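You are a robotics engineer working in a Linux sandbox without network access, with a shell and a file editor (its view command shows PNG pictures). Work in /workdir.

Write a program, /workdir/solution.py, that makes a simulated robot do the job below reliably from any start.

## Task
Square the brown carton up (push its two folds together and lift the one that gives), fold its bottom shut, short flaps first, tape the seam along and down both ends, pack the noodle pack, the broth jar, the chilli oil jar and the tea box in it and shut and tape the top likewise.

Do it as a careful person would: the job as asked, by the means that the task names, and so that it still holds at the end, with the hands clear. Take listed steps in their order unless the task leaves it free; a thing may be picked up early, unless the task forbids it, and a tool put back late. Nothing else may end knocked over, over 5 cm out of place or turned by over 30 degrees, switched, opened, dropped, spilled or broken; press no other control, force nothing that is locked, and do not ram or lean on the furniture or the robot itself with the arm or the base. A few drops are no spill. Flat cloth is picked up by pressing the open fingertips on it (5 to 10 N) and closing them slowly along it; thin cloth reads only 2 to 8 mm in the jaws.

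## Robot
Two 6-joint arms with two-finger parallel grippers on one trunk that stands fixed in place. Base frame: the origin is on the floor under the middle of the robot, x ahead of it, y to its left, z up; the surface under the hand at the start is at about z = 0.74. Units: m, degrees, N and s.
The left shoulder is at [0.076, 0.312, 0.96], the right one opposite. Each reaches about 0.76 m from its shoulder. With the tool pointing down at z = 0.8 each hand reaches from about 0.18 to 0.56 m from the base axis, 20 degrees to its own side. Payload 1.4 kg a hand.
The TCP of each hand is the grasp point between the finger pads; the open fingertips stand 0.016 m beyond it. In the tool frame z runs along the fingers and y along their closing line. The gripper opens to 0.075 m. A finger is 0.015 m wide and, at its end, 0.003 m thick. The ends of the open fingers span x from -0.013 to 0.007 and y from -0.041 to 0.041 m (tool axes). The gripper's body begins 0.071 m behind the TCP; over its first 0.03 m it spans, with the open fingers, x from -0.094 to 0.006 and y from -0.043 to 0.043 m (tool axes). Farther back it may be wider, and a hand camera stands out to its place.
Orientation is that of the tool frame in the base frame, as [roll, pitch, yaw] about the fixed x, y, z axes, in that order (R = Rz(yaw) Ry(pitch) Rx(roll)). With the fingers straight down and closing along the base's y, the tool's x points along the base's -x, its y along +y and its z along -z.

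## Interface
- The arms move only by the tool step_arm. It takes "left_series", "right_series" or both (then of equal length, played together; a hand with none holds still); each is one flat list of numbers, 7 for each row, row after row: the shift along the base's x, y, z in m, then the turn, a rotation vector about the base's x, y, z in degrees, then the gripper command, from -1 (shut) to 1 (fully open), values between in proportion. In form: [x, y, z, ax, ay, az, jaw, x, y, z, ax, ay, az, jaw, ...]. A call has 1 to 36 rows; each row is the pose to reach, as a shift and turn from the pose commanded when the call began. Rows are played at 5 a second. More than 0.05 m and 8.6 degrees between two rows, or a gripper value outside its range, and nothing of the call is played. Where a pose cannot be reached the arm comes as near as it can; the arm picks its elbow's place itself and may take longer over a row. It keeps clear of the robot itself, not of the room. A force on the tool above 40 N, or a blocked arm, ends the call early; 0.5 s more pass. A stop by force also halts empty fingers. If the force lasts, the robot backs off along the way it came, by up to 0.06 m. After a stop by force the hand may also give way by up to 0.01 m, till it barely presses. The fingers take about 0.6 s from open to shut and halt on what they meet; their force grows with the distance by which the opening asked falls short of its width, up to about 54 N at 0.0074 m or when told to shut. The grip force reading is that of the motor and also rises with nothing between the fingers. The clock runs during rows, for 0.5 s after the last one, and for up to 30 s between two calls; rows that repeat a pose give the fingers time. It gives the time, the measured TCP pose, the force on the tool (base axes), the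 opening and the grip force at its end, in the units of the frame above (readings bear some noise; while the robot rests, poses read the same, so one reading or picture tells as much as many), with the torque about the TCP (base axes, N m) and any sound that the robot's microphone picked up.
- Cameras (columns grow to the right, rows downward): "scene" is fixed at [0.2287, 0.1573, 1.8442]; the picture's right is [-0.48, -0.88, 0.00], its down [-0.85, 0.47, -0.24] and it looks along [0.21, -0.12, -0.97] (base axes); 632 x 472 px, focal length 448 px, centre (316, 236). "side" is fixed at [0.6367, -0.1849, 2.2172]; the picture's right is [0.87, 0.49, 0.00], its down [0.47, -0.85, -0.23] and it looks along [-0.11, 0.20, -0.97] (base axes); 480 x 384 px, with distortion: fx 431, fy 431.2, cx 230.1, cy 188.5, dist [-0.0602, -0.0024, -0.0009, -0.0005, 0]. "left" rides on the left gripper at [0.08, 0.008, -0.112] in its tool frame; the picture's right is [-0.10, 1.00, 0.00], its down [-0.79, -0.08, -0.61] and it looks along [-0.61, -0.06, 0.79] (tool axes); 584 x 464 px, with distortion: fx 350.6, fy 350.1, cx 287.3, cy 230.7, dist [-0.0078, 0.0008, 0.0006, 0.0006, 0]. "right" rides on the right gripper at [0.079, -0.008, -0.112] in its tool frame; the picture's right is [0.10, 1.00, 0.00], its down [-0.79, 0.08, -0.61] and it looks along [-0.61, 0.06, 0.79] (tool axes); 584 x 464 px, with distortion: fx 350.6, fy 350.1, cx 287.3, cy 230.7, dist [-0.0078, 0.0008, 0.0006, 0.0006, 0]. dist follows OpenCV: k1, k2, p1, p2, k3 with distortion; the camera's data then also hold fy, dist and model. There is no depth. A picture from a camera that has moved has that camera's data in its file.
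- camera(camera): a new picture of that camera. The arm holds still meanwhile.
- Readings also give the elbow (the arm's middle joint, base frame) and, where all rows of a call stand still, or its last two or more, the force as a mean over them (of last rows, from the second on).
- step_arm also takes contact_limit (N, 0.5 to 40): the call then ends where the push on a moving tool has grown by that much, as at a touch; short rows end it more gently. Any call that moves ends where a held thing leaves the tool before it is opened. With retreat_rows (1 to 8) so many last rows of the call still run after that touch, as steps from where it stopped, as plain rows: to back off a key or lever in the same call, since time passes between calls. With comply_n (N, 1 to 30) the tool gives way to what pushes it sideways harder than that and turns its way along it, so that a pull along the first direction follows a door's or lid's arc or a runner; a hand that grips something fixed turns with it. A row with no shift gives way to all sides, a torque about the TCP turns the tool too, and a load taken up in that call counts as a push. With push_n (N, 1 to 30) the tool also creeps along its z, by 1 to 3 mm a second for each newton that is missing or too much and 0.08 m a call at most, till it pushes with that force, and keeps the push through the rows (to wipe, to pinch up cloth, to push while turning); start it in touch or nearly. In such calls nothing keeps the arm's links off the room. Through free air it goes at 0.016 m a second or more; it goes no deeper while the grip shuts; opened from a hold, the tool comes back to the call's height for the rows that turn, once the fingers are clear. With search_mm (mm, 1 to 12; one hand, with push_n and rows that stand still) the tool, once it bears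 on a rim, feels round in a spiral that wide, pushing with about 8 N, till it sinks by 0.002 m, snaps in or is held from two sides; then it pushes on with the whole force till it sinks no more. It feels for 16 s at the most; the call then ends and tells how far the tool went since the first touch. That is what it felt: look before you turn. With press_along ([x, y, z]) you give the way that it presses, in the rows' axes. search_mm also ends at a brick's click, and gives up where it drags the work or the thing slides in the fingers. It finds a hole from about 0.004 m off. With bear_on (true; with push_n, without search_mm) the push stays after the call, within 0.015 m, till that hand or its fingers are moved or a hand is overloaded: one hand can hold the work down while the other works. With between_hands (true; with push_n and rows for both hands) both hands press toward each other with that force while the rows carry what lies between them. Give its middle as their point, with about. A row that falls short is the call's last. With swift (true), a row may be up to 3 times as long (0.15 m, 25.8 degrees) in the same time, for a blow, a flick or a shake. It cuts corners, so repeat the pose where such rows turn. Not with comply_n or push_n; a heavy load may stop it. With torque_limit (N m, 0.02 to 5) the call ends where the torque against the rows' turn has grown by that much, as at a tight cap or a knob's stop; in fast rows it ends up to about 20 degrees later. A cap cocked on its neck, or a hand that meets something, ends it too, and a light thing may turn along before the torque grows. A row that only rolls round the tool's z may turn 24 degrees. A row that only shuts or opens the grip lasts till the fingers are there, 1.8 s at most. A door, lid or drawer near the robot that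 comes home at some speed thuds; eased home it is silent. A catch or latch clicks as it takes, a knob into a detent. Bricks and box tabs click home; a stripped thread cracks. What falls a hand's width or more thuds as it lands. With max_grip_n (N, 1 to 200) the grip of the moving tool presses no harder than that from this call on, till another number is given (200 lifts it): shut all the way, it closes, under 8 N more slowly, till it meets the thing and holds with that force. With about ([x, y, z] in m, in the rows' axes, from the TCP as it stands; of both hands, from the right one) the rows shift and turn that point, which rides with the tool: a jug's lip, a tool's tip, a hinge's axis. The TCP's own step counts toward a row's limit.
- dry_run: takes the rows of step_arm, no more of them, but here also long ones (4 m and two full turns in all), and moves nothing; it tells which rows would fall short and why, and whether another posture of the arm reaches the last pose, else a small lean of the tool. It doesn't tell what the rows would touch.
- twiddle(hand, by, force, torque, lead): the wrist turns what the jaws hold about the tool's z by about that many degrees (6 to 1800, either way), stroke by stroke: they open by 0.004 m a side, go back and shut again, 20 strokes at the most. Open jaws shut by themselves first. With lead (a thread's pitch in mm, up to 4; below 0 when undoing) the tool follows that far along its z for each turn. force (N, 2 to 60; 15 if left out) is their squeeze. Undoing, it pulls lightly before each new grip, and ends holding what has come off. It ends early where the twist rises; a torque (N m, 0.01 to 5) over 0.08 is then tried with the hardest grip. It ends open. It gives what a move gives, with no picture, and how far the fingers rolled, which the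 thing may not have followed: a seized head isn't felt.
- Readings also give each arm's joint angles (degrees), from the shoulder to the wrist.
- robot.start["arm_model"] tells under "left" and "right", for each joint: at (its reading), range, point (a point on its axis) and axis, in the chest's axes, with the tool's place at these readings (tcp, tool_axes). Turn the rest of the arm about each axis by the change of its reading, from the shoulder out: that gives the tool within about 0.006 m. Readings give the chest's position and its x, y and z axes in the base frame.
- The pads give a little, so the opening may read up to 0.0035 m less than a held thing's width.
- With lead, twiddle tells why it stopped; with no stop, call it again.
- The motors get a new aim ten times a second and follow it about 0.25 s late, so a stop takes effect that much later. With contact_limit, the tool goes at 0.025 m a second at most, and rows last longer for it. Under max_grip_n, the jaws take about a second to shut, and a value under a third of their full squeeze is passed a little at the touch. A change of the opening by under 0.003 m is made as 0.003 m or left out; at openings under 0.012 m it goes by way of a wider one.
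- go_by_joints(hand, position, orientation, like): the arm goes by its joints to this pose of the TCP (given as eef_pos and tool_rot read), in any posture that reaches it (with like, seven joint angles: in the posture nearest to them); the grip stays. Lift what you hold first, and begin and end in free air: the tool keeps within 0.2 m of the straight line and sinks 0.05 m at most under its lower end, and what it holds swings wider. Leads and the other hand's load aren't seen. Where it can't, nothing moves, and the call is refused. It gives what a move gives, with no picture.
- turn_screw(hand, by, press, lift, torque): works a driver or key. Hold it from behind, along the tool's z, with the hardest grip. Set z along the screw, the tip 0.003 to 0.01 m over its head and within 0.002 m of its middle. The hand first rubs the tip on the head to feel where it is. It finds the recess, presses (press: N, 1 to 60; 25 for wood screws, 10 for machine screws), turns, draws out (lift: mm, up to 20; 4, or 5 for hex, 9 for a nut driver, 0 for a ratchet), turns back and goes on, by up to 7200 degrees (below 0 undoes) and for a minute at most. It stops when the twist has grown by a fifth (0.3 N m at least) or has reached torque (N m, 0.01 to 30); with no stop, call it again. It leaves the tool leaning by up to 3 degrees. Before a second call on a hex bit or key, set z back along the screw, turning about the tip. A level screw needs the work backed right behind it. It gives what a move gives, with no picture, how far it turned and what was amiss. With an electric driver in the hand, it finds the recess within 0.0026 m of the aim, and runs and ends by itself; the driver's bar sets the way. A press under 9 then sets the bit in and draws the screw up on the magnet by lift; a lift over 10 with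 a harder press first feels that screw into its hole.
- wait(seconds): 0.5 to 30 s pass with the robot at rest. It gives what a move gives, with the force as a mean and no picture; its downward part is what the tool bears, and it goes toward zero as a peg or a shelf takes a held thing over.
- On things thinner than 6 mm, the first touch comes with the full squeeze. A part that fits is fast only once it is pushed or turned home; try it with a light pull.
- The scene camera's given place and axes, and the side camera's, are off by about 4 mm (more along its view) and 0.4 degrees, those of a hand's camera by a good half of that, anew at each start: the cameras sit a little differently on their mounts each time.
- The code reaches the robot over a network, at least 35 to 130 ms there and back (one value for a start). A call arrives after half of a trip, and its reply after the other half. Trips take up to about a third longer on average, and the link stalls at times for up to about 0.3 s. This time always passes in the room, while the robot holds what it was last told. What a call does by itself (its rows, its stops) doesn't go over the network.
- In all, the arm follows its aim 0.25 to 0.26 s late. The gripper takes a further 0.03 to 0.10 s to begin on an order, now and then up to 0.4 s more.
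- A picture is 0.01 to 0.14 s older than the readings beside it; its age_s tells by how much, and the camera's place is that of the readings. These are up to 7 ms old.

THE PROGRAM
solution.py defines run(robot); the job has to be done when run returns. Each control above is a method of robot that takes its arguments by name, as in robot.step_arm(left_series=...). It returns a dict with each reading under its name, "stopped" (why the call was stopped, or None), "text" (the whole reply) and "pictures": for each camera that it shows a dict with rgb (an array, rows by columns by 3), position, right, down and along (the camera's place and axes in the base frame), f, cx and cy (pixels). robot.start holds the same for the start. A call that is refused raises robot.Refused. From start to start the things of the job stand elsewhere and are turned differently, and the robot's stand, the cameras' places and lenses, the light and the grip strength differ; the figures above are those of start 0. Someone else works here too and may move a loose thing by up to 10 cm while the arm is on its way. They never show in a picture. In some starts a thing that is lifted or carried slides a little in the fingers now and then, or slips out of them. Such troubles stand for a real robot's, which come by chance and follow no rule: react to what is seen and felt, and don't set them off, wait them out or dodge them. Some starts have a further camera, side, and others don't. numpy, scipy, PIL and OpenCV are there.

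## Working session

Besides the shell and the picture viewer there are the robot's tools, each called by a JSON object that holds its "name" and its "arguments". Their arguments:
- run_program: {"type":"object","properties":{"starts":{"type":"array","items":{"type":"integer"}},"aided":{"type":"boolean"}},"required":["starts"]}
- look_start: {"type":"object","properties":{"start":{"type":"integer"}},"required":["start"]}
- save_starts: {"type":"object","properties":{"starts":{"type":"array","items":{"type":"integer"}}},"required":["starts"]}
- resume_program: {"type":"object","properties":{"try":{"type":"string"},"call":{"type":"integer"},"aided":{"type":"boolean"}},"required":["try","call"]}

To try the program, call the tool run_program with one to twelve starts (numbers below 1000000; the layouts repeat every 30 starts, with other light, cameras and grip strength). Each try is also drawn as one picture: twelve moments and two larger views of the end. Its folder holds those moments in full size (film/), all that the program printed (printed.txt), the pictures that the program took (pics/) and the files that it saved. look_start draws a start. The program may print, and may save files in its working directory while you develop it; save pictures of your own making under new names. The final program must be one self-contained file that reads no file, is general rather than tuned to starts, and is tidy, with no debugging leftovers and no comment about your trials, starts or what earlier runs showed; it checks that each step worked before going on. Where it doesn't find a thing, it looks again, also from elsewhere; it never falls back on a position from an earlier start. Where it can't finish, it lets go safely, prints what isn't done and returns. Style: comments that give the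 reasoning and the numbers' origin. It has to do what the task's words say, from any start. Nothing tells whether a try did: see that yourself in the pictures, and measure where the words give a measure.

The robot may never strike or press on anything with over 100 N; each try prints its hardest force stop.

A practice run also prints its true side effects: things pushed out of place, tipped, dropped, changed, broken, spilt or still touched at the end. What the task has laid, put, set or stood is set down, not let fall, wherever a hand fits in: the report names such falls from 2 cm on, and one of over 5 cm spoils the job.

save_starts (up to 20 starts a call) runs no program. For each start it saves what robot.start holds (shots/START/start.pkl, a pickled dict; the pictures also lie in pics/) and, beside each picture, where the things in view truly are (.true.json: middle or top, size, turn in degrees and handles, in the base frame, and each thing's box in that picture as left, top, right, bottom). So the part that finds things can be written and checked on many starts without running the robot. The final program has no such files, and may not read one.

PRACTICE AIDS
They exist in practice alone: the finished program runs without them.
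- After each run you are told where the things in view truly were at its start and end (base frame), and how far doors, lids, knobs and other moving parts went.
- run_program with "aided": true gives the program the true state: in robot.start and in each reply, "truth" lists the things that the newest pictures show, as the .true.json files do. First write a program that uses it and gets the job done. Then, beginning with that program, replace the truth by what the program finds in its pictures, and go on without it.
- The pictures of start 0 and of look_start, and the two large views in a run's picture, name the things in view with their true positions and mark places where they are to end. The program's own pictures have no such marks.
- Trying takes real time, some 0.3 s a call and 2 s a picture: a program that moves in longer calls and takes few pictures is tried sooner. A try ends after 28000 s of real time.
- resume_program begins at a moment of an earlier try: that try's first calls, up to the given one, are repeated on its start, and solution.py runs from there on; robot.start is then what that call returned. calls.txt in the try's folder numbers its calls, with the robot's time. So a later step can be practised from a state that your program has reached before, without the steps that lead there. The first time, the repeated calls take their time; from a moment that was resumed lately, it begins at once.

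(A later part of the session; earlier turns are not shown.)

```bash
cd /workdir && wc -l src/*.py src/0_head.txt && cat src/j_tape.py
```

```text
   196 src/a_geom.py
   302 src/b_motion.py
   224 src/c_shapes.py
   395 src/d_vision.py
   124 src/dev.py
   135 src/e_plan.py
   322 src/f_scene.py
   298 src/g_handle.py
   298 src/h_carton.py
   284 src/i_fold.py
   165 src/j_tape.py
    86 src/k_pack.py
    32 src/l_job.py
    11 src/z_run.py
    10 src/0_head.txt
  2882 total


# ---------------------------------------------------------------- taping

# With the camera toward the gun's nose the wrist has slack all along the seam.
TAPING_GRASP = Grasp(HANDLE, tool(Ry(-15) @ -Z, X), 0.022)


def hold_shut(scene, lid):
    """The left hand comes down astride the long flaps' edges; whether it has pressed both shut."""
    left = scene.left
    left.point = TIP
    scene.reach({left: (lid.at(0.04, 0, 0.085), leaning(lid.along, 40))}, jaw=opening(0.06))
    left.go(To(lid.at(0.04, 0, 0.04), speed=0.05), To(lid.at(0.04, 0, 0.025), push=-9 * Z, jaw=opening(0.044)),
            To(lid.at(0.04, 0, 0.008), push=-16 * Z, jaw=opening(0.032), speed=0.04), rest=0.6)
    nshow('astride',left); note(cstate())
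    return norm(cross(left.at - left.aim, lid.along)) < 0.013       # along the seam they may slide


class Taping:
    """One pass of the gun: up the right end, along the seam and down the left end.

    The tape rips audibly as it comes off the roll, and snaps when the roller gets 8 cm from where
    it last stuck. It sticks only on shut flaps, and within 15 mm of the seam.
    """

    WALL, TOP = HALF[1] + 0.013, 0.017          # for the roller's middle; it is 22 mm thick

    def __init__(self, scene):
        self.scene, self.hand, self.lid = scene, scene.right, Lid(scene.carton)
        self.aside = 0                          # how far the arm errs across the seam
        self.holds = False                      # whether tape has got onto the flaps
        # The top's tape goes down to the bottom's, at half the wall's height. Pressed on, the roller
        # ends 7 mm under its aim at the first end and 3 mm over it at the second.
        self.low = (-0.029, -0.041) if scene.carton.posture == 'upright' else (-0.05, -0.055)

    @property
    def position(self):
        return (self.hand.at - self.lid.middle) @ self.lid.along

    def axes(self, lean):
        nose, across = -cosd(lean) * Z - sind(lean) * self.lid.along, self.lid.across
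        return np.column_stack([nose, cross(nose, across), -across]) @ self.scene.gun.grip[1].T

    def to(self, s, z, push=0 * Z, **pace):
        # The handle leans ahead more and more, so that the roller leads at the second end too,
        # and on the flaps the arm trails more and more toward the robot.
        share = np.interp(s, (-0.06, 0.09), (0, 1))
        return To(self.lid.at(s, 0.004 * share * (z > 0) - 0.001 - self.aside, z), self.axes(60 * share), push=push, **{'speed': 0.035, **pace})

    def roll(self, *stops, rips=0, may_snap=False):
        done, heard = self.hand.go(*stops), self.scene.rig.heard
        note(f"{(a:=self.hand.at-self.lid.middle)@self.lid.along*1e3:.0f},{a@self.lid.across*1e3:.0f},{a[2]*1e3:.0f} F{self.hand.force@self.lid.along:.1f},{self.hand.force[2]:.1f}" + ' R' * heard.count(' rip') + ' SNAP' * ('snap' in heard), gunerr(), cstate().split('shear')[-1])
        if not self.hand.holds:
            raise Slipped
        return done and (may_snap or 'snap' not in heard) and heard.count(' rip') >= rips

    def approach(self):
        """Bring the roller near the right end, and see where it truly is."""
        scene, hand = self.scene, self.hand
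        for again in (False, True):
            hand.point = compose(scene.gun.grip, (ROLLER, np.eye(3)))[0]
            stop = self.to(-self.WALL - 0.025, self.low[0])
            scene.reach({hand: (stop.p, stop.R)})
            if again or not scene.regauge(hand):        # a slip of 5 degrees makes 15 mm
                break
        self.aside = scene.misplacement(hand) @ self.lid.across
        note(gunerr(), f'aside {1000*self.aside:.1f}')

    def lay(self):
        """Roll the tape on and cut it. The roller would jump at the corners, so it is lifted round them."""
        to, roll, wall, top, low = self.to, self.roll, self.WALL, self.TOP, self.low
        left, lid, along = self.scene.left, self.lid, self.lid.along
        if not roll(to(-wall, low[0]), to(-wall, low[0], 5.5 * along, time=1), may_snap=True):
            return False
        first = self.position
        if not roll(to(first, 0.001, 5.5 * along), rips=1, may_snap=True):
            return False
        self.holds = True
        if not roll(to(first - 0.002, 0.001, time=0.6), to(first - 0.006, top + 0.019), to(first + 0.027, top + 0.017),
                    to(first + 0.027, top, -7 * Z, time=1.2), to(-0.055, top, -7 * Z), rips=1):
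            return False
        # The tape now holds the flaps, and the left hand only has to keep the carton from sliding.
        aside = lid.at(0.01, 0.054, 0.006)
        left.go(To(push=0 * Z), To(left.aim + 0.03 * Z, speed=0.06),
                To(aside + 0.03 * Z, tool(-Z - 0.89 * lid.across - 0.63 * along, along) @ Rz(10), jaw=-1),
                To(aside, speed=0.05), To(push=-18 * Z))
        if not roll(*[to(s, top, -7 * Z, speed=0.04) for s in np.linspace(-0.03, 0.1, 6)], rips=3):
            return False
        if not roll(to(0.1, top + 0.004, time=0.6), to(wall + 0.01, top + 0.006), to(wall + 0.01, -0.006),
                    to(wall, -0.006, -5 * along, time=0.8)):
            return False
        if not roll(to(self.position, low[1], -5 * along), rips=1, may_snap=True):
            return False
        # Tipping the handle back brings the blade onto the tape.
        for lean in (50, 42, 34, 26):
            if not roll(To(R=self.axes(lean), spin=20)):
                break
        note('cut', 'snap' in self.scene.rig.heard)
        return True

    def run(self):
        """Whether the pass went well. The hands leave the carton in any case."""
        scene, lid, (left, right) = self.scene, self.lid, self.scene.hands
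        try:
            self.approach()
            done = hold_shut(scene, lid) and self.lay()
        finally:
            back_off(scene, {right: 0.025 * unit(level(right.at - lid.middle)) + 0.01 * Z})
            back_off(scene, {left: 0.05 * Z + 0.02 * lid.across})
            scene.rest(left)
        right.go(To(level(right.aim, max(right.aim[2], lid.middle[2] + 0.05))))
        if done:
            lid.expect(90, lid.along, -lid.along, lid.across, -lid.across)
        return done


def tape(scene):
    """Tape the upper seam, and lay the gun down."""
    carton, gun, (left, right), passes = scene.carton, scene.gun, scene.hands, []

    def step():
        bring(scene, TAPE_AT, TAPE_YAW)
        scene.rest(left)
        if not take(scene, right, gun, [TAPING_GRASP], vec(0.36, -0.36), [Solid(drum(*TAPE_AT[:2], (0.6, 0.9), 0.32))]):
            return False
        watch(scene)
        in_place = norm(level(carton.centre - TAPE_AT)) < 0.045
        passes.append(Taping(scene))
        done = in_place and passes[-1].run()
        put_aside(scene, right, vec(0.42, -0.45), gun.taken[:carton.posture == 'upright'])
        if in_place and not any(taping.holds for taping in passes):
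            fold_longs(scene)       # the tape has not stuck, so they did not shut
            return False
        watch(scene)
        share = taped_share(scene)
        note('taped', done, share, cstate())
        return done and share > 0.7
    retrying(scene, right, gun, step)


def put_back(scene):
    """Lay the gun where it was first taken from."""
    gun, right = scene.gun, scene.right
    home = p, R = gun.taken[0]
    back = beyond(gun, home)
    # At the edge of reach, a little off will do.
    goals = [(p + shift * unit(level(mount('right') - p)), Rz(yaw) @ R) for shift in (0, 0.012, 0.024) for yaw in (0, -8, 8)]

    def step():
        scene.locate(gun, free=[right])
        if norm(gun.centre - p) < 0.035 and abs(wrap(gun.yaw - heading(R[:, 0]))) < 18:
            return True
        if not fits(scene, gun, home):
            bring(scene, FOLD_AT + 0.04 * Y, 90)
            scene.rest(scene.left)
        room = scene.room(right, gun, back=back)
        wanted = [grasp for grasp in grasps(gun) if easiest(room, goals, grasp)[0]]
        plan = plan_move(scene, right, gun, goals, back) or wanted and plan_staging(scene, right, gun, wanted, p[:2], ())
        if not plan:
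            raise Lost('the place of the tape gun is out of reach')
        carry_out(scene, right, gun, plan)
        scene.rest(right)
        return False
    retrying(scene, right, gun, step)
```

```bash
cd /workdir && cat src/g_handle.py
```

```text
# ---------------------------------------------------------------- picking and placing

# The gun in its own axes: the roller, its centre of weight, and the handle just behind the roll.
ROLLER, GUN_WEIGHT, HANDLE = vec(0.141, -0.05, 0), vec(0.012, -0.005, 0.005), vec(-0.044, -0.0174, 0.004)
EASY = 13                           # degrees of slack that make a pose as good as any


class Grasp:
    """A pose of the TCP in a thing's axes, with the width between the jaws there."""

    def __init__(self, p, R, width, spare=0.03):
        self.pose, self.width, self.open = (p, R), width, min(0.075, width + spare)


def grasps(thing):
    """The ways to take a thing by two of its sides, the steepest first."""
    if thing.name == 'tape gun':
        ways = list(itertools.product((0, 0.025), (10, 15, 25, 35, 42), (-1, 1)))
        # Where the handle points away, the hand leans over the roll as far as its body clears it.
        ways += [(0.025, -10, -1), (0.025, -10, 1), (0.025, -25, 1)]
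        return [Grasp(HANDLE - back * X, tool(Ry(-tilt) @ -Z, side * X), 0.022) for back, tilt, side in ways]
    found = []
    for tilt in sorted(range(-165, 181, 15), key=abs) + [22, -22, 38, -38, 52, -52]:
        fingers = Ry(-tilt) @ -Z
        # The TCP goes 18 mm in from where the fingers' line enters the thing. On a toppled jar,
        # the pads have to get past its widest.
        depth = (thing.size / 2 / np.maximum(abs(fingers), 1e-6)).min() - 0.018 if thing.upright else 0.009
        found += [Grasp(-depth * fingers, tool(fingers, side * cross(fingers, Y)), thing.size[1]) for side in (1, -1)]
    # At the end of its reach the hand lies so flat that only a grip near the top keeps the camera up.
    edge = vec(-0.008 if not thing.period else 0.018 - thing.size[0] / 2, 0, thing.size[2] / 2 - 0.01)
    return found + [Grasp(edge, tool(Ry(-tilt) @ -Z, -X), thing.size[1]) for tilt in (45, 50, 55, 59, 62)]


def alike(thing, pose):
    """The poses in which a thing looks the same as in a given one."""
    return [(pose[0], pose[1] @ Rz(a)) for a in np.arange(0, 360, thing.period or 10)]


def turned_at(grasp, poses, angles):
    """Poses turned on the table about the place where a grasp holds them."""
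    return [(p + R @ grasp.pose[0] - Rz(a) @ R @ grasp.pose[0], Rz(a) @ R) for p, R in poses for a in angles]


def ease(room, pose, grasp):
    """Degrees of slack with which a hand takes a thing at a pose, comes and goes; 0 if it cannot."""
    p, R = compose(pose, grasp.pose)
    if R[2, 2] > -0.4 or abs(R[2, 1]) > 0.3:
        return 0
    joints, merit = [], 90
    # Coming and going, the tool may lean a little.
    for there, leeway in ((p, 0), (p - 0.05 * R[:, 2], 8), (p + 0.03 * Z, 8)):
        joints.append(room.hand.solve(there, R))
        merit = min(merit, slack(joints[-1]) + leeway)
        if merit < 4:
            return 0
    return 0 if any((room.gaps(q, grasp.open) < (0.008, 0.03, 0.005)).any() for q in joints[:2]) else merit


def easiest(room, poses, grasp):
    return max(((ease(room, pose, grasp), pose) for pose in poses), key=lambda e: e[0])


def fits(scene, thing, pose):
    """Whether a thing would have 3 cm to spare all round at a pose."""
    points = placed([thing.dots], *pose)[0]
    return all(Solid(part).gap(points, 0) > 0.03 for part in scene.parts(thing))


def places(scene, thing, side, avoid=(), upright=True):
    """Free poses on one side of the table, within the bounds that the stand leaves."""
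    solids = [Solid(p) for p in scene.parts(thing)]
    turns = [Rz(a) for a in np.arange(0, thing.period or 1, 10)] if upright else [Rz(a) @ TOPPLED for a in range(90, 271, 30)]
    for x, y in itertools.product(np.arange(0.28, 0.68, 0.02), side * np.arange(0.2, 0.5, 0.02)):
        for R in turns:
            pose = vec(x, y, TABLE + abs(R[2]) @ thing.size / 2), R
            points = placed([thing.dots], *pose)[0]
            low, high = points.min(0), points.max(0)
            if (low[0] > 0.245 and high[0] < 0.69 and low[1] > scene.sides[0] + 0.01 and high[1] < scene.sides[1] - 0.01
                    and all(s.gap(points, 0) > 0.003 for s in avoid)
                    and all(s.gap(points, 0) > 0.03 for s in solids if (s.low < high + 0.03).all() and (s.high > low - 0.03).all())):
                yield pose


def beyond(thing, pose=None):
    """The leaflet is at least this far, if a hand keeps to the robot's side of a thing."""
    return max(0.66, placed([thing.dots], *(pose or thing.pose()))[0][:, 0].max() + 0.03)


def plan_move(scene, hand, thing, goals, back=0):
    """For the first of some goals that can be reached: the pose taken, the grasp, the pose left."""
    room, starts = scene.room(hand, thing, back=max(back, beyond(thing))), []
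    # Where no square grip is in reach, the shutting jaws turn a packet toward themselves.
    for askew in [(0,)] + [(-a, a) for a in (10, 15, 20, 24, 28) if thing.period in (90, 180)]:
        starts = starts or [(merit, pose, grasp) for grasp in grasps(thing) for merit, pose
                            in [easiest(room, turned_at(grasp, alike(thing, thing.pose()), askew), grasp)] if merit]
    for goal in goals if starts else ():
        plans = [(min(first, second, EASY), start, grasp, end) for first, start, grasp in starts
                 for second, end in [easiest(room, alike(thing, goal), grasp)] if second]
        if plans:
            return max(plans, key=lambda plan: plan[0])[1:]
    return None


def plan_staging(scene, hand, thing, wanted, near, area, upright=True):
    """A move to a place outside an area and near a point, where the thing can be taken as wanted."""
    room = scene.room(hand, thing)
    spots = sorted(places(scene, thing, hand.sign, area, upright), key=lambda pose: norm(pose[0][:2] - near))
    return plan_move(scene, hand, thing, (spot for spot in spots if not wanted
                                          or any(easiest(room, alike(thing, spot), g)[0] > EASY for g in wanted)))


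def pick(scene, hand, thing, pose, grasp):
    """Take a thing and lift it; False if it has to be planned anew, because it was not there."""
    hand.point = TCP
    p, R = compose(pose, grasp.pose)
    scene.reach({hand: (p - 0.05 * R[:, 2], R)}, jaw=opening(0.075 if thing.size[1] < 0.06 else grasp.open),
                back=beyond(thing))
    # A last look from close by tells where it is against the fingers, and whether it was moved.
    before, yaw = thing.centre, thing.yaw
    fit = scene.follow(thing, [scene.shoot(scene.cameras[hand.side], thing)], thing.spread)
    if fit.good:
        thing.state = fit.state
    elif norm(thing.missed - before) > 0.01:        # else it has been found here again since
        thing.missed = before
        scene.locate(thing)
    turned = wrap(thing.yaw - yaw, thing.sweep) if thing.sweep else 0
    if norm(thing.centre - before) > 0.015 or abs(turned) > 10:
        return False
    pose = pose[0] + thing.centre - before + fit.good * 0.8 * fit.sag * Z, Rz(turned) @ pose[1]
    p, R = compose(pose, grasp.pose)
    hand.go(To(p - 0.04 * R[:, 2], R, jaw=opening(grasp.open)), To(p - 0.02 * R[:, 2], speed=0.08), To(p, speed=0.04))
    if norm(hand.at - hand.aim) < 0.018:            # else a finger has landed on it
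        scene.rig.settle(hand)
        # The gun needs the hardest grip against its overhang; packets and jars need little.
        hand.go(To(jaw=-1, time=1.0), rest=0.4, max_grip_n=200 if thing is scene.gun else 12)
    if hand.jaw > -1 or not grasp.width - 0.012 < hand.width < grasp.width + 0.005:
        hand.go(To(jaw=opening(grasp.open), time=0.8), To(p - 0.05 * R[:, 2]))
        return False
    # Shutting centres the thing between the jaws.
    centre, axes = compose(inverse(hand.tcp), pose)
    nominal = inverse(grasp.pose)
    thing.grip = vec(centre[0], nominal[0][1], centre[2]), nominal[1]
    hand.held, thing.taken = thing, thing.taken + [pose]
    thing.gauged = scene.gauge(hand) if thing is scene.gun else None
    hand.load = thing.weight, compose(thing.grip, (GUN_WEIGHT if thing is scene.gun else TCP, np.eye(3)))[0]
    hand.go(To(p + 0.03 * Z, speed=0.06))
    if not hand.holds:
        raise Slipped
    return True


def forget_load(hand):
    if hand.held:
        hand.held.grip = None
    hand.held, hand.load = None, (0.0, TCP)


def release(scene, hand, pose, width):
    """Set down what the hand holds, just below it, and open the jaws to a width."""
    thing, (p, R) = hand.held, compose(pose, inverse(hand.held.grip))
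    hand.go(To(p + 0.006 * Z, R, speed=0.06), To(p, push=-1.5 * Z, speed=0.03), rest=0.4)
    if not hand.holds:
        raise Slipped
    thing.lay(UPRIGHT if pose[1][2, 2] > 0.5 else TOPPLED)
    thing.put(pose[0], heading(pose[1][:, 0 if thing.upright else 2]))
    forget_load(hand)
    hand.go(To(hand.at, push=0 * Z, time=0.4), To(jaw=opening(width), time=0.6), rest=0.4)


def put_down(scene, hand, pose, grasp):
    hand.point = TCP
    p, R = compose(pose, inverse(hand.held.grip))
    scene.reach({hand: (p + 0.03 * Z, R)}, back=max(beyond(hand.held), beyond(hand.held, pose)))
    release(scene, hand, pose, grasp.open)
    hand.go(To(p - 0.05 * R[:, 2] + 0.01 * Z, speed=0.1))


def put_aside(scene, hand, near, best=()):
    """Set what a hand holds down: at a best pose, out of the way near a point, or where it was taken."""
    thing = hand.held
    room, grasp = scene.room(hand, thing), Grasp(*inverse(thing.grip), hand.width)
    spots = [pose for pose in best if fits(scene, thing, pose)] + sorted(
        places(scene, thing, hand.sign, work_area(scene)), key=lambda pose: norm(pose[0][:2] - near))
    put_down(scene, hand, next((spot for spot in spots if ease(room, spot, grasp) > 8), thing.pose()), grasp)


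def retrying(scene, hand, thing, step):
    """Repeat a step with a thing until it says that it is done; find the thing anew after a mishap."""
    for _ in range(8):
        try:
            if step():
                return
        except (Slipped, Lost):
            forget_load(hand)
            hand.point = TCP
            hand.go(To(hand.aim + 0.03 * Z, push=0 * Z, jaw=1))
            scene.rest(hand)
            if thing in scene.goods:
                thing.rests = [UPRIGHT, TOPPLED]
            scene.find([thing], [scene.shoot(c) for c in scene.fixed + [scene.cameras[hand.side]]], [hand])
    raise Stuck(f'the {thing.name} cannot be handled')


def carry_out(scene, hand, thing, plan):
    start, grasp, end = plan
    if not pick(scene, hand, thing, start, grasp):
        return False
    put_down(scene, hand, end, grasp)
    return True


def plan_pick(scene, hand, thing, wanted):
    room = scene.room(hand, thing, back=beyond(thing))
    return next(((pose, grasp) for grasp in wanted
                 for merit, pose in [easiest(room, alike(thing, thing.pose()), grasp)] if merit > 9), None)


def plan_detour(scene, hand, thing, area):
    """Where a toppled thing cannot be brought to its place: a move that stands it up, or readies it for that."""
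    if thing.upright:
        return None
    near, fingers = vec(0.45, 0.3 * hand.sign), Ry(-45) @ -Z
    # Lying with its top toward the robot, it is taken at 45 degrees and set down at 45 the other way.
    righting = [Grasp(-0.009 * fingers, tool(fingers, side * cross(fingers, Y)), thing.size[1]) for side in (1, -1)]
    return plan_staging(scene, hand, thing, [], near, area) or plan_staging(scene, hand, thing, righting, near, area, False)


def take(scene, hand, thing, wanted, near, area=()):
    """Get a thing into the hand in a wanted grasp, setting it down near a point first if need be."""
    plan = plan_pick(scene, hand, thing, wanted)
    if plan:
        return pick(scene, hand, thing, *plan)
    plan = plan_staging(scene, hand, thing, wanted, near, area) or plan_detour(scene, hand, thing, area)
    if not plan:
        raise Lost(f'the {thing.name} is out of reach')
    carry_out(scene, hand, thing, plan)
    return False


def hand_for(scene, thing):
    """The packets stand on the left, the jars and the gun on the right."""
    return scene.left if thing.period in (90, 180) else scene.right


def work_area(scene):
    """Where carton and hands will go: squared, turned over, swung round, taped, and pulled in."""
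    carton, heights = scene.carton, (0.6, 0.9)
    area = [block((0.18, 0.56), (-0.365, 0.365), heights), block((0.3, 0.47), (-0.385, 0.385), heights),
            drum(*FLAT_AT[:2], heights, 0.47), drum(0.6, -0.125, heights, 0.2), drum(*TAPE_AT[:2], heights, 0.34)]
    if carton.state[SHEAR] < 20:
        corners = np.vstack(carton.parts()) - carton.centre
        area.append(np.vstack([level(c, z) + 1.1 * corners for c in (carton.centre, FLAT_AT) for z in heights]))
    return [Solid(part) for part in area]


def packing_grasps(thing):
    """From above and shallow, so that the hand fits into the carton: (tilt, off the middle, depth)."""
    tilt, off, depth = {'noodle pack': (-3, 0.018, 0.004), 'broth jar': (10, 0, 0.015),
                        'chilli oil jar': (11, 0, 0.01), 'tea box': (12, 0, 0.01)}[thing.name]
    return [Grasp(vec(off, 0, thing.size[2] / 2 - depth), tool(Ry(-tilt) @ -Z, -X), thing.size[1])]


def in_area(thing, pose, area):
    return any(s.gap(placed([thing.dots], *pose)[0], 0) < -0.008 for s in area)


def plan_aside(scene, thing, area):
    hand = hand_for(scene, thing)
    if thing is scene.gun:
        # Where the jars have taken all the room, it goes back to a place that it came from.
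        plans = (plan_move(scene, hand, thing, [pose], beyond(thing, pose)) for pose in thing.taken[::-1]
                 if fits(scene, thing, pose) and not in_area(thing, pose, area))
        return plan_staging(scene, hand, thing, [], vec(0.42, -0.45), area) or next(filter(None, plans), None)
    # Best is a place near the robot, from which it can later be taken from straight above.
    near = vec(0.3, 0.45 * hand.sign)
    return (plan_staging(scene, hand, thing, packing_grasps(thing), near, area)
            or plan_staging(scene, hand, thing, [], near, area) or plan_detour(scene, hand, thing, area))


def clear_away(scene):
    """Move the things that stand where the carton will be worked on to the sides."""
    area = work_area(scene)
    for _ in range(12):
        things = [scene.gun] + sorted((t for t in scene.goods if t in scene.known), key=lambda t: t.centre[0])
        things = [t for t in things if in_area(t, t.pose(), area)]
        if not things:
            return
        thing = next((t for t in things if plan_aside(scene, t, area)), None)
        if not thing:
            raise Stuck(f'there is no room for the {things[0].name}')

        def step():
            plan = plan_aside(scene, thing, area)
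            return not plan or carry_out(scene, hand_for(scene, thing), thing, plan)
        retrying(scene, hand_for(scene, thing), thing, step)
    raise Stuck('the table cannot be cleared')
```

```bash
cd /workdir && cat src/f_scene.py
```

```text
# ---------------------------------------------------------------- the scene


class Scene:
    """The things on the table, the cameras that find them, and the arms' ways between them."""

    def __init__(self, robot):
        self.rig = Rig(robot)
        self.hands = self.left, self.right = self.rig.hands
        self.cameras = {name: Camera(name, picture, getattr(self.rig, name, None))
                        for name, picture in robot.start['pictures'].items()}
        self.fixed = [c for c in self.cameras.values() if not c.hand]
        self.carton, self.gun = Carton(), tape_gun()
        self.goods = [packet('noodle pack', (0.115, 0.05, 0.042), 'cream', 180, 0.8),
                      jar('broth jar', 0.052, 0.066, 'brown', 'gold', 1.2),
                      jar('chilli oil jar', 0.044, 0.058, 'red', 'black', 0.9),
                      packet('tea box', (0.048, 0.048, 0.06), 'green', 90, 0.5)]
        self.known = []             # the things whose place is known
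        self.sides = [-0.55, 0.55]  # no wall is nearer than the robot's stand needs
        self.rng = np.random.default_rng(0)

    def parts(self, *but):
        return [p for t in self.known if t not in but and t.grip is None for p in t.parts()]

    def other(self, hand):
        return self.right if hand is self.left else self.left

    def room(self, hand, *but, alone=False, back=0.66):
        return Room(hand, self.parts(*but), None if alone else self.other(hand), self.sides, back)

    def note(self, thing, state):
        """Take in where a thing was found. The table reaches on beyond it."""
        thing.state = state
        self.known += [] if thing in self.known else [thing]
        y = np.vstack(thing.parts())[:, 1]
        self.sides = [min(self.sides[0], y.min() - 0.07), max(self.sides[1], y.max() + 0.07)]

    # ---- travelling

    def travel(self, goals, jaw=None, but=(), **options):
        """Swing hands through free air to joint angles, together if they keep to their sides."""
        def stops(hand, route):
            widths = [] if jaw is None else [To(jaw=jaw, time=0.2)]
            # The arm cuts corners, so it halts at each.
            return widths + [s for q in route for s in (To(q=q, speed=0.16 if hand.held else 0.22, spin=60), To(q=q, time=0.2))]

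        def plan(hand, alone=False):
            width = max(hand.width, 0 if jaw is None else (jaw + 1) * 0.0375)
            return self.room(hand, *but, alone=alone, **options).route(hand.q, goals[hand], width)

        def inmost(hand, route):
            swept = [q for a, b in zip([hand.q] + route, route) for q in np.linspace(a, b, 5)]
            return min((hand.sign * p[:, 1] - r).min() for p, r in (body(hand, q, hand.width) for q in swept))
        for _ in range(len(goals) + 2):
            routes = {h: plan(h, True) for h in goals} if len(goals) == 2 else {}
            if not routes or None in routes.values() or sum(inmost(h, r) for h, r in routes.items()) < 0.05:
                routes = next(({h: r} for h, r in ((h, plan(h)) for h in goals) if r), None)
            if not routes:
                raise Stuck(f'there is no clear way for the {next(iter(goals)).side} arm')
            starts = {h: h.q for h in routes}
            done = self.rig.go({h: stops(h, r) for h, r in routes.items()})
            if any(h.held and not h.holds for h in routes):
                raise Slipped
            if done:
                goals = {h: q for h, q in goals.items() if h not in routes}
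            elif self.rig.reading['stopped']:
                self.rig.go({h: [To(q=h.q + (q - h.q) * min(1, 0.04 / (stride(q, h.q) + 1e-6)))] for h, q in starts.items()})
            if not goals:
                return
        raise Stuck('something is in the way of an arm')

    def reach(self, poses, **options):
        """Bring hands' working points to poses through free air."""
        self.travel({h: h.joints(*pose) for h, pose in poses.items()}, **options)
        self.rig.settle(*poses)

    def rest(self, *hands, **options):
        self.travel({h: resting(h) for h in hands or self.hands}, **options)

    # ---- looking

    def shoot(self, camera, thing=None):
        picture = self.rig.robot.camera(camera=camera.name)['pictures'][camera.name]
        view = View(camera, self.hands, camera.joints(picture) if camera.hand else None)
        view.hide(self.parts())
        view.develop(picture['rgb'])
        view.hide(self.parts(thing))
        return view

    def glance(self, thing, count=2):
        """Pictures from the cameras that should show the most of a thing's outline."""
        shares = {}
        for camera in self.cameras.values():
            view = View(camera, self.hands)
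            view.hide(self.parts(thing))
            shares[camera] = view.worth(thing)
        best = sorted(shares, key=shares.get, reverse=True)[:count]
        return [self.shoot(c, thing) for c in best if c is best[0] or shares[c] > 0.3 * shares[best[0]]]

    def peek(self, hand, target, thing, distances, merit=None):
        """A picture of a place from a hand's camera that is brought there, or None."""
        options = viewpoints(self.room(hand), target, distances, 60 if merit else 12, self.rng)
        camera = self.cameras[hand.side]
        for q in sorted(options, key=lambda q: stride(q, hand.q) - (merit(View(camera, self.hands, q)) if merit else 0))[:4]:
            try:
                self.travel({hand: q})
            except Stuck:
                continue
            return self.shoot(camera, thing)
        return None

    def sight(self, rows, share):
        """Colours and their names at rows of points on or in the carton, for the rows that show from above.

        If no camera shows a share of them, the hands make way, and then they go and look.
        """
        solids, middle = [Solid(part) for part in self.carton.parts()], rows.mean((0, 1))

        def seen(view):
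            return np.array([unit(view.eye - middle)[2] > 0.6 and all(map(view.shows, row))
                             and not any(s.hides(row, view.eye).any() for s in solids) for row in rows])

        def merit(view):
            return 9 * seen(view).mean() + unit(view.eye - middle)[2]
        for again in (False, True):
            if again:
                self.rest()
            best = max((View(camera, self.hands) for camera in self.cameras.values()), key=merit)
            if seen(best).mean() >= share:
                view = self.shoot(best.camera, self.carton)
                break
        else:
            for hand in 2 * self.hands:
                view = self.peek(hand, middle, self.carton, (0.28, 0.42), merit)
                self.rest(hand)
                if view and seen(view).any():
                    break
            else:
                raise Stuck('no camera shows the carton from above')
        columns, lines = np.moveaxis(np.round(view.pixels(rows[seen(view)])).astype(int), -1, 0)
        note('sight', view.camera.name, seen(view).mean())
        return cv2.blur(view.colour, (3, 3))[lines, columns], view.names[lines, columns]

    def follow(self, thing, views, spread):
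        """The best fit at a thing's last place or within the 10 cm that someone may move it."""
        fit = Fit(thing, views, thing.state, spread)
        if fit.good and fit.support > 0.8:
            return fit
        yaws = thing.yaw + np.arange(-45, 46, 7.5) if thing.sweep else [0]
        score, state = search(thing, views, thing.state, 0.13, yaws)
        moved = Fit(thing, views, state, spread)
        return moved if score > 0.2 and moved.good and (moved.count > fit.count or not fit.good) else fit

    def discover(self, thing, views):
        """The best fit of a thing anywhere on the table, or None."""
        best, merit = None, 0.15
        for view in views:
            view.hide(self.parts(thing))
        for place, rest in itertools.product(blobs(thing, views, 5), thing.rests):
            if len(thing.rests) > 1:
                thing.lay(rest)
            state = np.r_[1000 * place, 0 if thing.state is None else thing.state[2:]]
            centre = thing.pose(state)[0]
            near = sorted((v for v in views if v.shows(centre)), key=lambda v: -v.worth(thing, state))[:3]
            if not near:
                continue
            _, state = search(thing, near, state, 0.02 + 0.4 * thing.size[0], np.arange(0, thing.sweep or 1, 15))
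            score, state = search(thing, near, state, 0.03, state[2] + np.arange(-10, 11, 5) * bool(thing.sweep))
            if score > merit:
                fit = Fit(thing, near, state, thing.spread)
                if fit.good and score * fit.support > merit:
                    best, merit, lying = fit, score * fit.support, rest
        if best and len(thing.rests) > 1:
            thing.lay(lying)
        return best

    def locate(self, thing, spread=None, free=()):
        """See where a thing is now; if need be, the free hands go and look. Gives the fit."""
        spread = thing.spread if spread is None else spread
        views = self.glance(thing)
        for attempt in range(6):
            fit = self.follow(thing, views, spread)
            # A small part of its outline may be taken for the wrong edges.
            if fit.good and (not free or attempt > 1 or sum(v.outline(thing, fit.state)[2] for v in views) > 0.55):
                thing.state = fit.state
                return fit
            if not free or attempt == 5:
                break
            if attempt == 0:
                self.rest(*free)
                views = self.glance(thing)
                continue
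            hand = sorted(free, key=lambda h: -h.sign * thing.centre[1])[(attempt - 1) // 2 % len(free)]
            view = self.peek(hand, thing.centre, thing, (0.26 + thing.size[0] / 2, 0.45), lambda v: v.outline(thing)[2])
            self.rest(hand)
            views = ([view] if view else []) + [self.shoot(c, thing) for c in self.fixed]
        raise Lost(f'the {thing.name} is not to be seen')

    def find(self, things, views, free):
        """Look for things all over the table: in given views, then with the free hands' cameras."""
        places = [vec(x, y, TABLE) for x, y in ((0.5, -0.38), (0.5, 0.33), (0.48, 0), (0.68, -0.2),
                                                (0.68, 0.2), (0.33, -0.3), (0.33, 0.3), (0.55, -0.5))]
        self.known = [t for t in self.known if t not in things]
        for looks in range(12):
            glimpsed = []
            for thing in things:
                fit = thing not in self.known and self.discover(thing, views)
                # A small part of an outline fits other headings too, so it is worth a closer look,
                # and so is what may have toppled.
                if fit and (fit.seen > 0.5 and looks + 1 >= len(thing.rests) or looks > 3 or thing is self.carton):
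                    self.note(thing, fit.state)
                elif fit:
                    glimpsed.append(thing.pose(fit.state)[0])
            missing = [t.name for t in things if t not in self.known]
            if not missing:
                return
            if not places:
                break
            place = min(glimpsed or places, key=lambda p: sum(v.shows(p) for v in views))
            places = [p for p in places if p is not place]
            view = self.peek(max(free, key=lambda h: h.sign * place[1]), place, None, (0.35, 0.5))
            views = views + [self.shoot(c) for c in self.fixed[:1]] + ([view] if view else [])
        raise Stuck('not found: ' + ', '.join(missing))

    def fit_held(self, hand, cameras, spread):
        """The state of a held thing as some cameras see it; None if they are unsure."""
        carried, hand.held = Carried(hand), None            # or the views would leave it out
        fit = Fit(carried, [self.shoot(c) for c in cameras], np.zeros(6), spread, sag=0)
        hand.held = carried.thing
        note('gauge', fit.state, round(fit.support, 2), fit.count, fit.doubt)
        return fit.state if fit.good else None

    def gauge(self, hand):
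        """How far a thing seems to be from its known grip, to the hand's own camera."""
        return self.fit_held(hand, [self.cameras[hand.side]], vec(3, 1.5, 6, 0, 0, 0))

    def misplacement(self, hand):
        """How far a held thing is from where it is thought to be; under a load the arms err by up to 1 cm."""
        state = self.fit_held(hand, self.fixed, vec(0, 0, 0, 8, 8, 4))
        return np.zeros(3) if state is None else state[3:] / 1000

    def regauge(self, hand):
        """Whether a thing has slipped since it was gripped; against that look, the camera's errors cancel."""
        before, now = hand.held.gauged, self.gauge(hand)
        if before is None or now is None or abs(now[2] - before[2]) < 1.5:
            return False
        hand.held.grip = Carried(hand).grip(now - before)
        return True

    def review(self):
        """See whether someone has moved any of the loose things that are in view."""
        views = [self.shoot(c) for c in self.fixed]
        for thing in (t for t in self.known if t is not self.carton):
            for view in views:
                view.hide(self.parts(thing))
            if max(view.outline(thing)[2] for view in views) > 0.6:
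                fit = self.follow(thing, views, thing.spread)
                if fit.good and norm(fit.state[:2] - thing.state[:2]) > 10:
                    thing.state = fit.state

    def survey(self):
        """Find the flat carton, calibrate arms and cameras on it, then find the other things."""
        carton = self.carton
        self.rest(jaw=1)
        for _ in range(3):
            views = [self.shoot(c) for c in self.fixed]
            self.find([carton], views, self.hands)
            self.orient(views)
            for thing in [self.gun] + self.goods:       # known things are left out of its outline
                fit = thing not in self.known and self.discover(thing, views)
                if fit:
                    self.note(thing, fit.state)
            for view in views:
                view.hide(self.parts(carton))
            before = Fit(carton, views, carton.state, carton.spread)
            for hand in self.hands:
                views += self.circle(hand)
            after = self.follow(carton, [self.shoot(c, carton) for c in self.fixed], carton.spread)
            if before.good and norm(after.state[:3] - before.state[:3]) > 4:
                continue                                # someone moved it meanwhile
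            shares = calibrate(carton, views)
            if np.median(shares) > 0.6:
                self.orient(views)
                self.find([self.gun] + self.goods, views + [self.shoot(c) for c in self.fixed], self.hands)
                return
        raise Stuck('the cameras do not agree on where the carton is')

    def circle(self, hand, count=8):
        """Pictures of the carton from arm postures that differ as much as they can."""
        options = np.array(viewpoints(self.room(hand), self.carton.centre, (0.3, 0.5), 150, self.rng))
        chosen, views = [hand.q], []
        for _ in range(count):
            apart = cdist(options / options.std(0), np.array(chosen) / options.std(0)).min(1)
            chosen.append(options[apart.argmax()])
        chosen = chosen[1:]
        while chosen:
            q = chosen.pop(int(np.argmin([stride(q, hand.q) for q in chosen])))
            try:
                self.travel({hand: q})
            except Stuck:
                continue
            views.append(self.shoot(self.cameras[hand.side], self.carton))
        self.rest(hand)
        return views

    def orient(self, views):
        """The flat carton's outline fits either way round; the dark slots between its flaps tell."""
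        def darkness(state):
            p, R = self.carton.pose(state)
            # The upper layer is a short wall and then a long one; its slots lie between them.
            slots = block(((SHORT - LONG) / 2,), np.r_[-0.105:-0.05:12j, 0.05:0.105:12j], (CARD,))
            depths = []
            for view in views:
                at = view.pixels(p + (slots[:, None] + np.linspace(-0.016, 0.016, 17)[:, None] * X) @ R.T)
                columns, rows = np.moveaxis(np.round(at[view.inside(at).all(1)]).astype(int), -1, 0)
                light = view.colour[rows, columns, 2][(view.hidden[rows, columns] == 0).all(1)]
                depths += list(np.median(light, 1) - light.min(1))
            return np.mean(depths) if depths else 0
        self.carton.state = max((self.carton.state + np.r_[0, 0, a, np.zeros(9)] for a in (0, 180)), key=darkness)
        self.carton.state[2] = wrap(self.carton.yaw + 90) - 90
```

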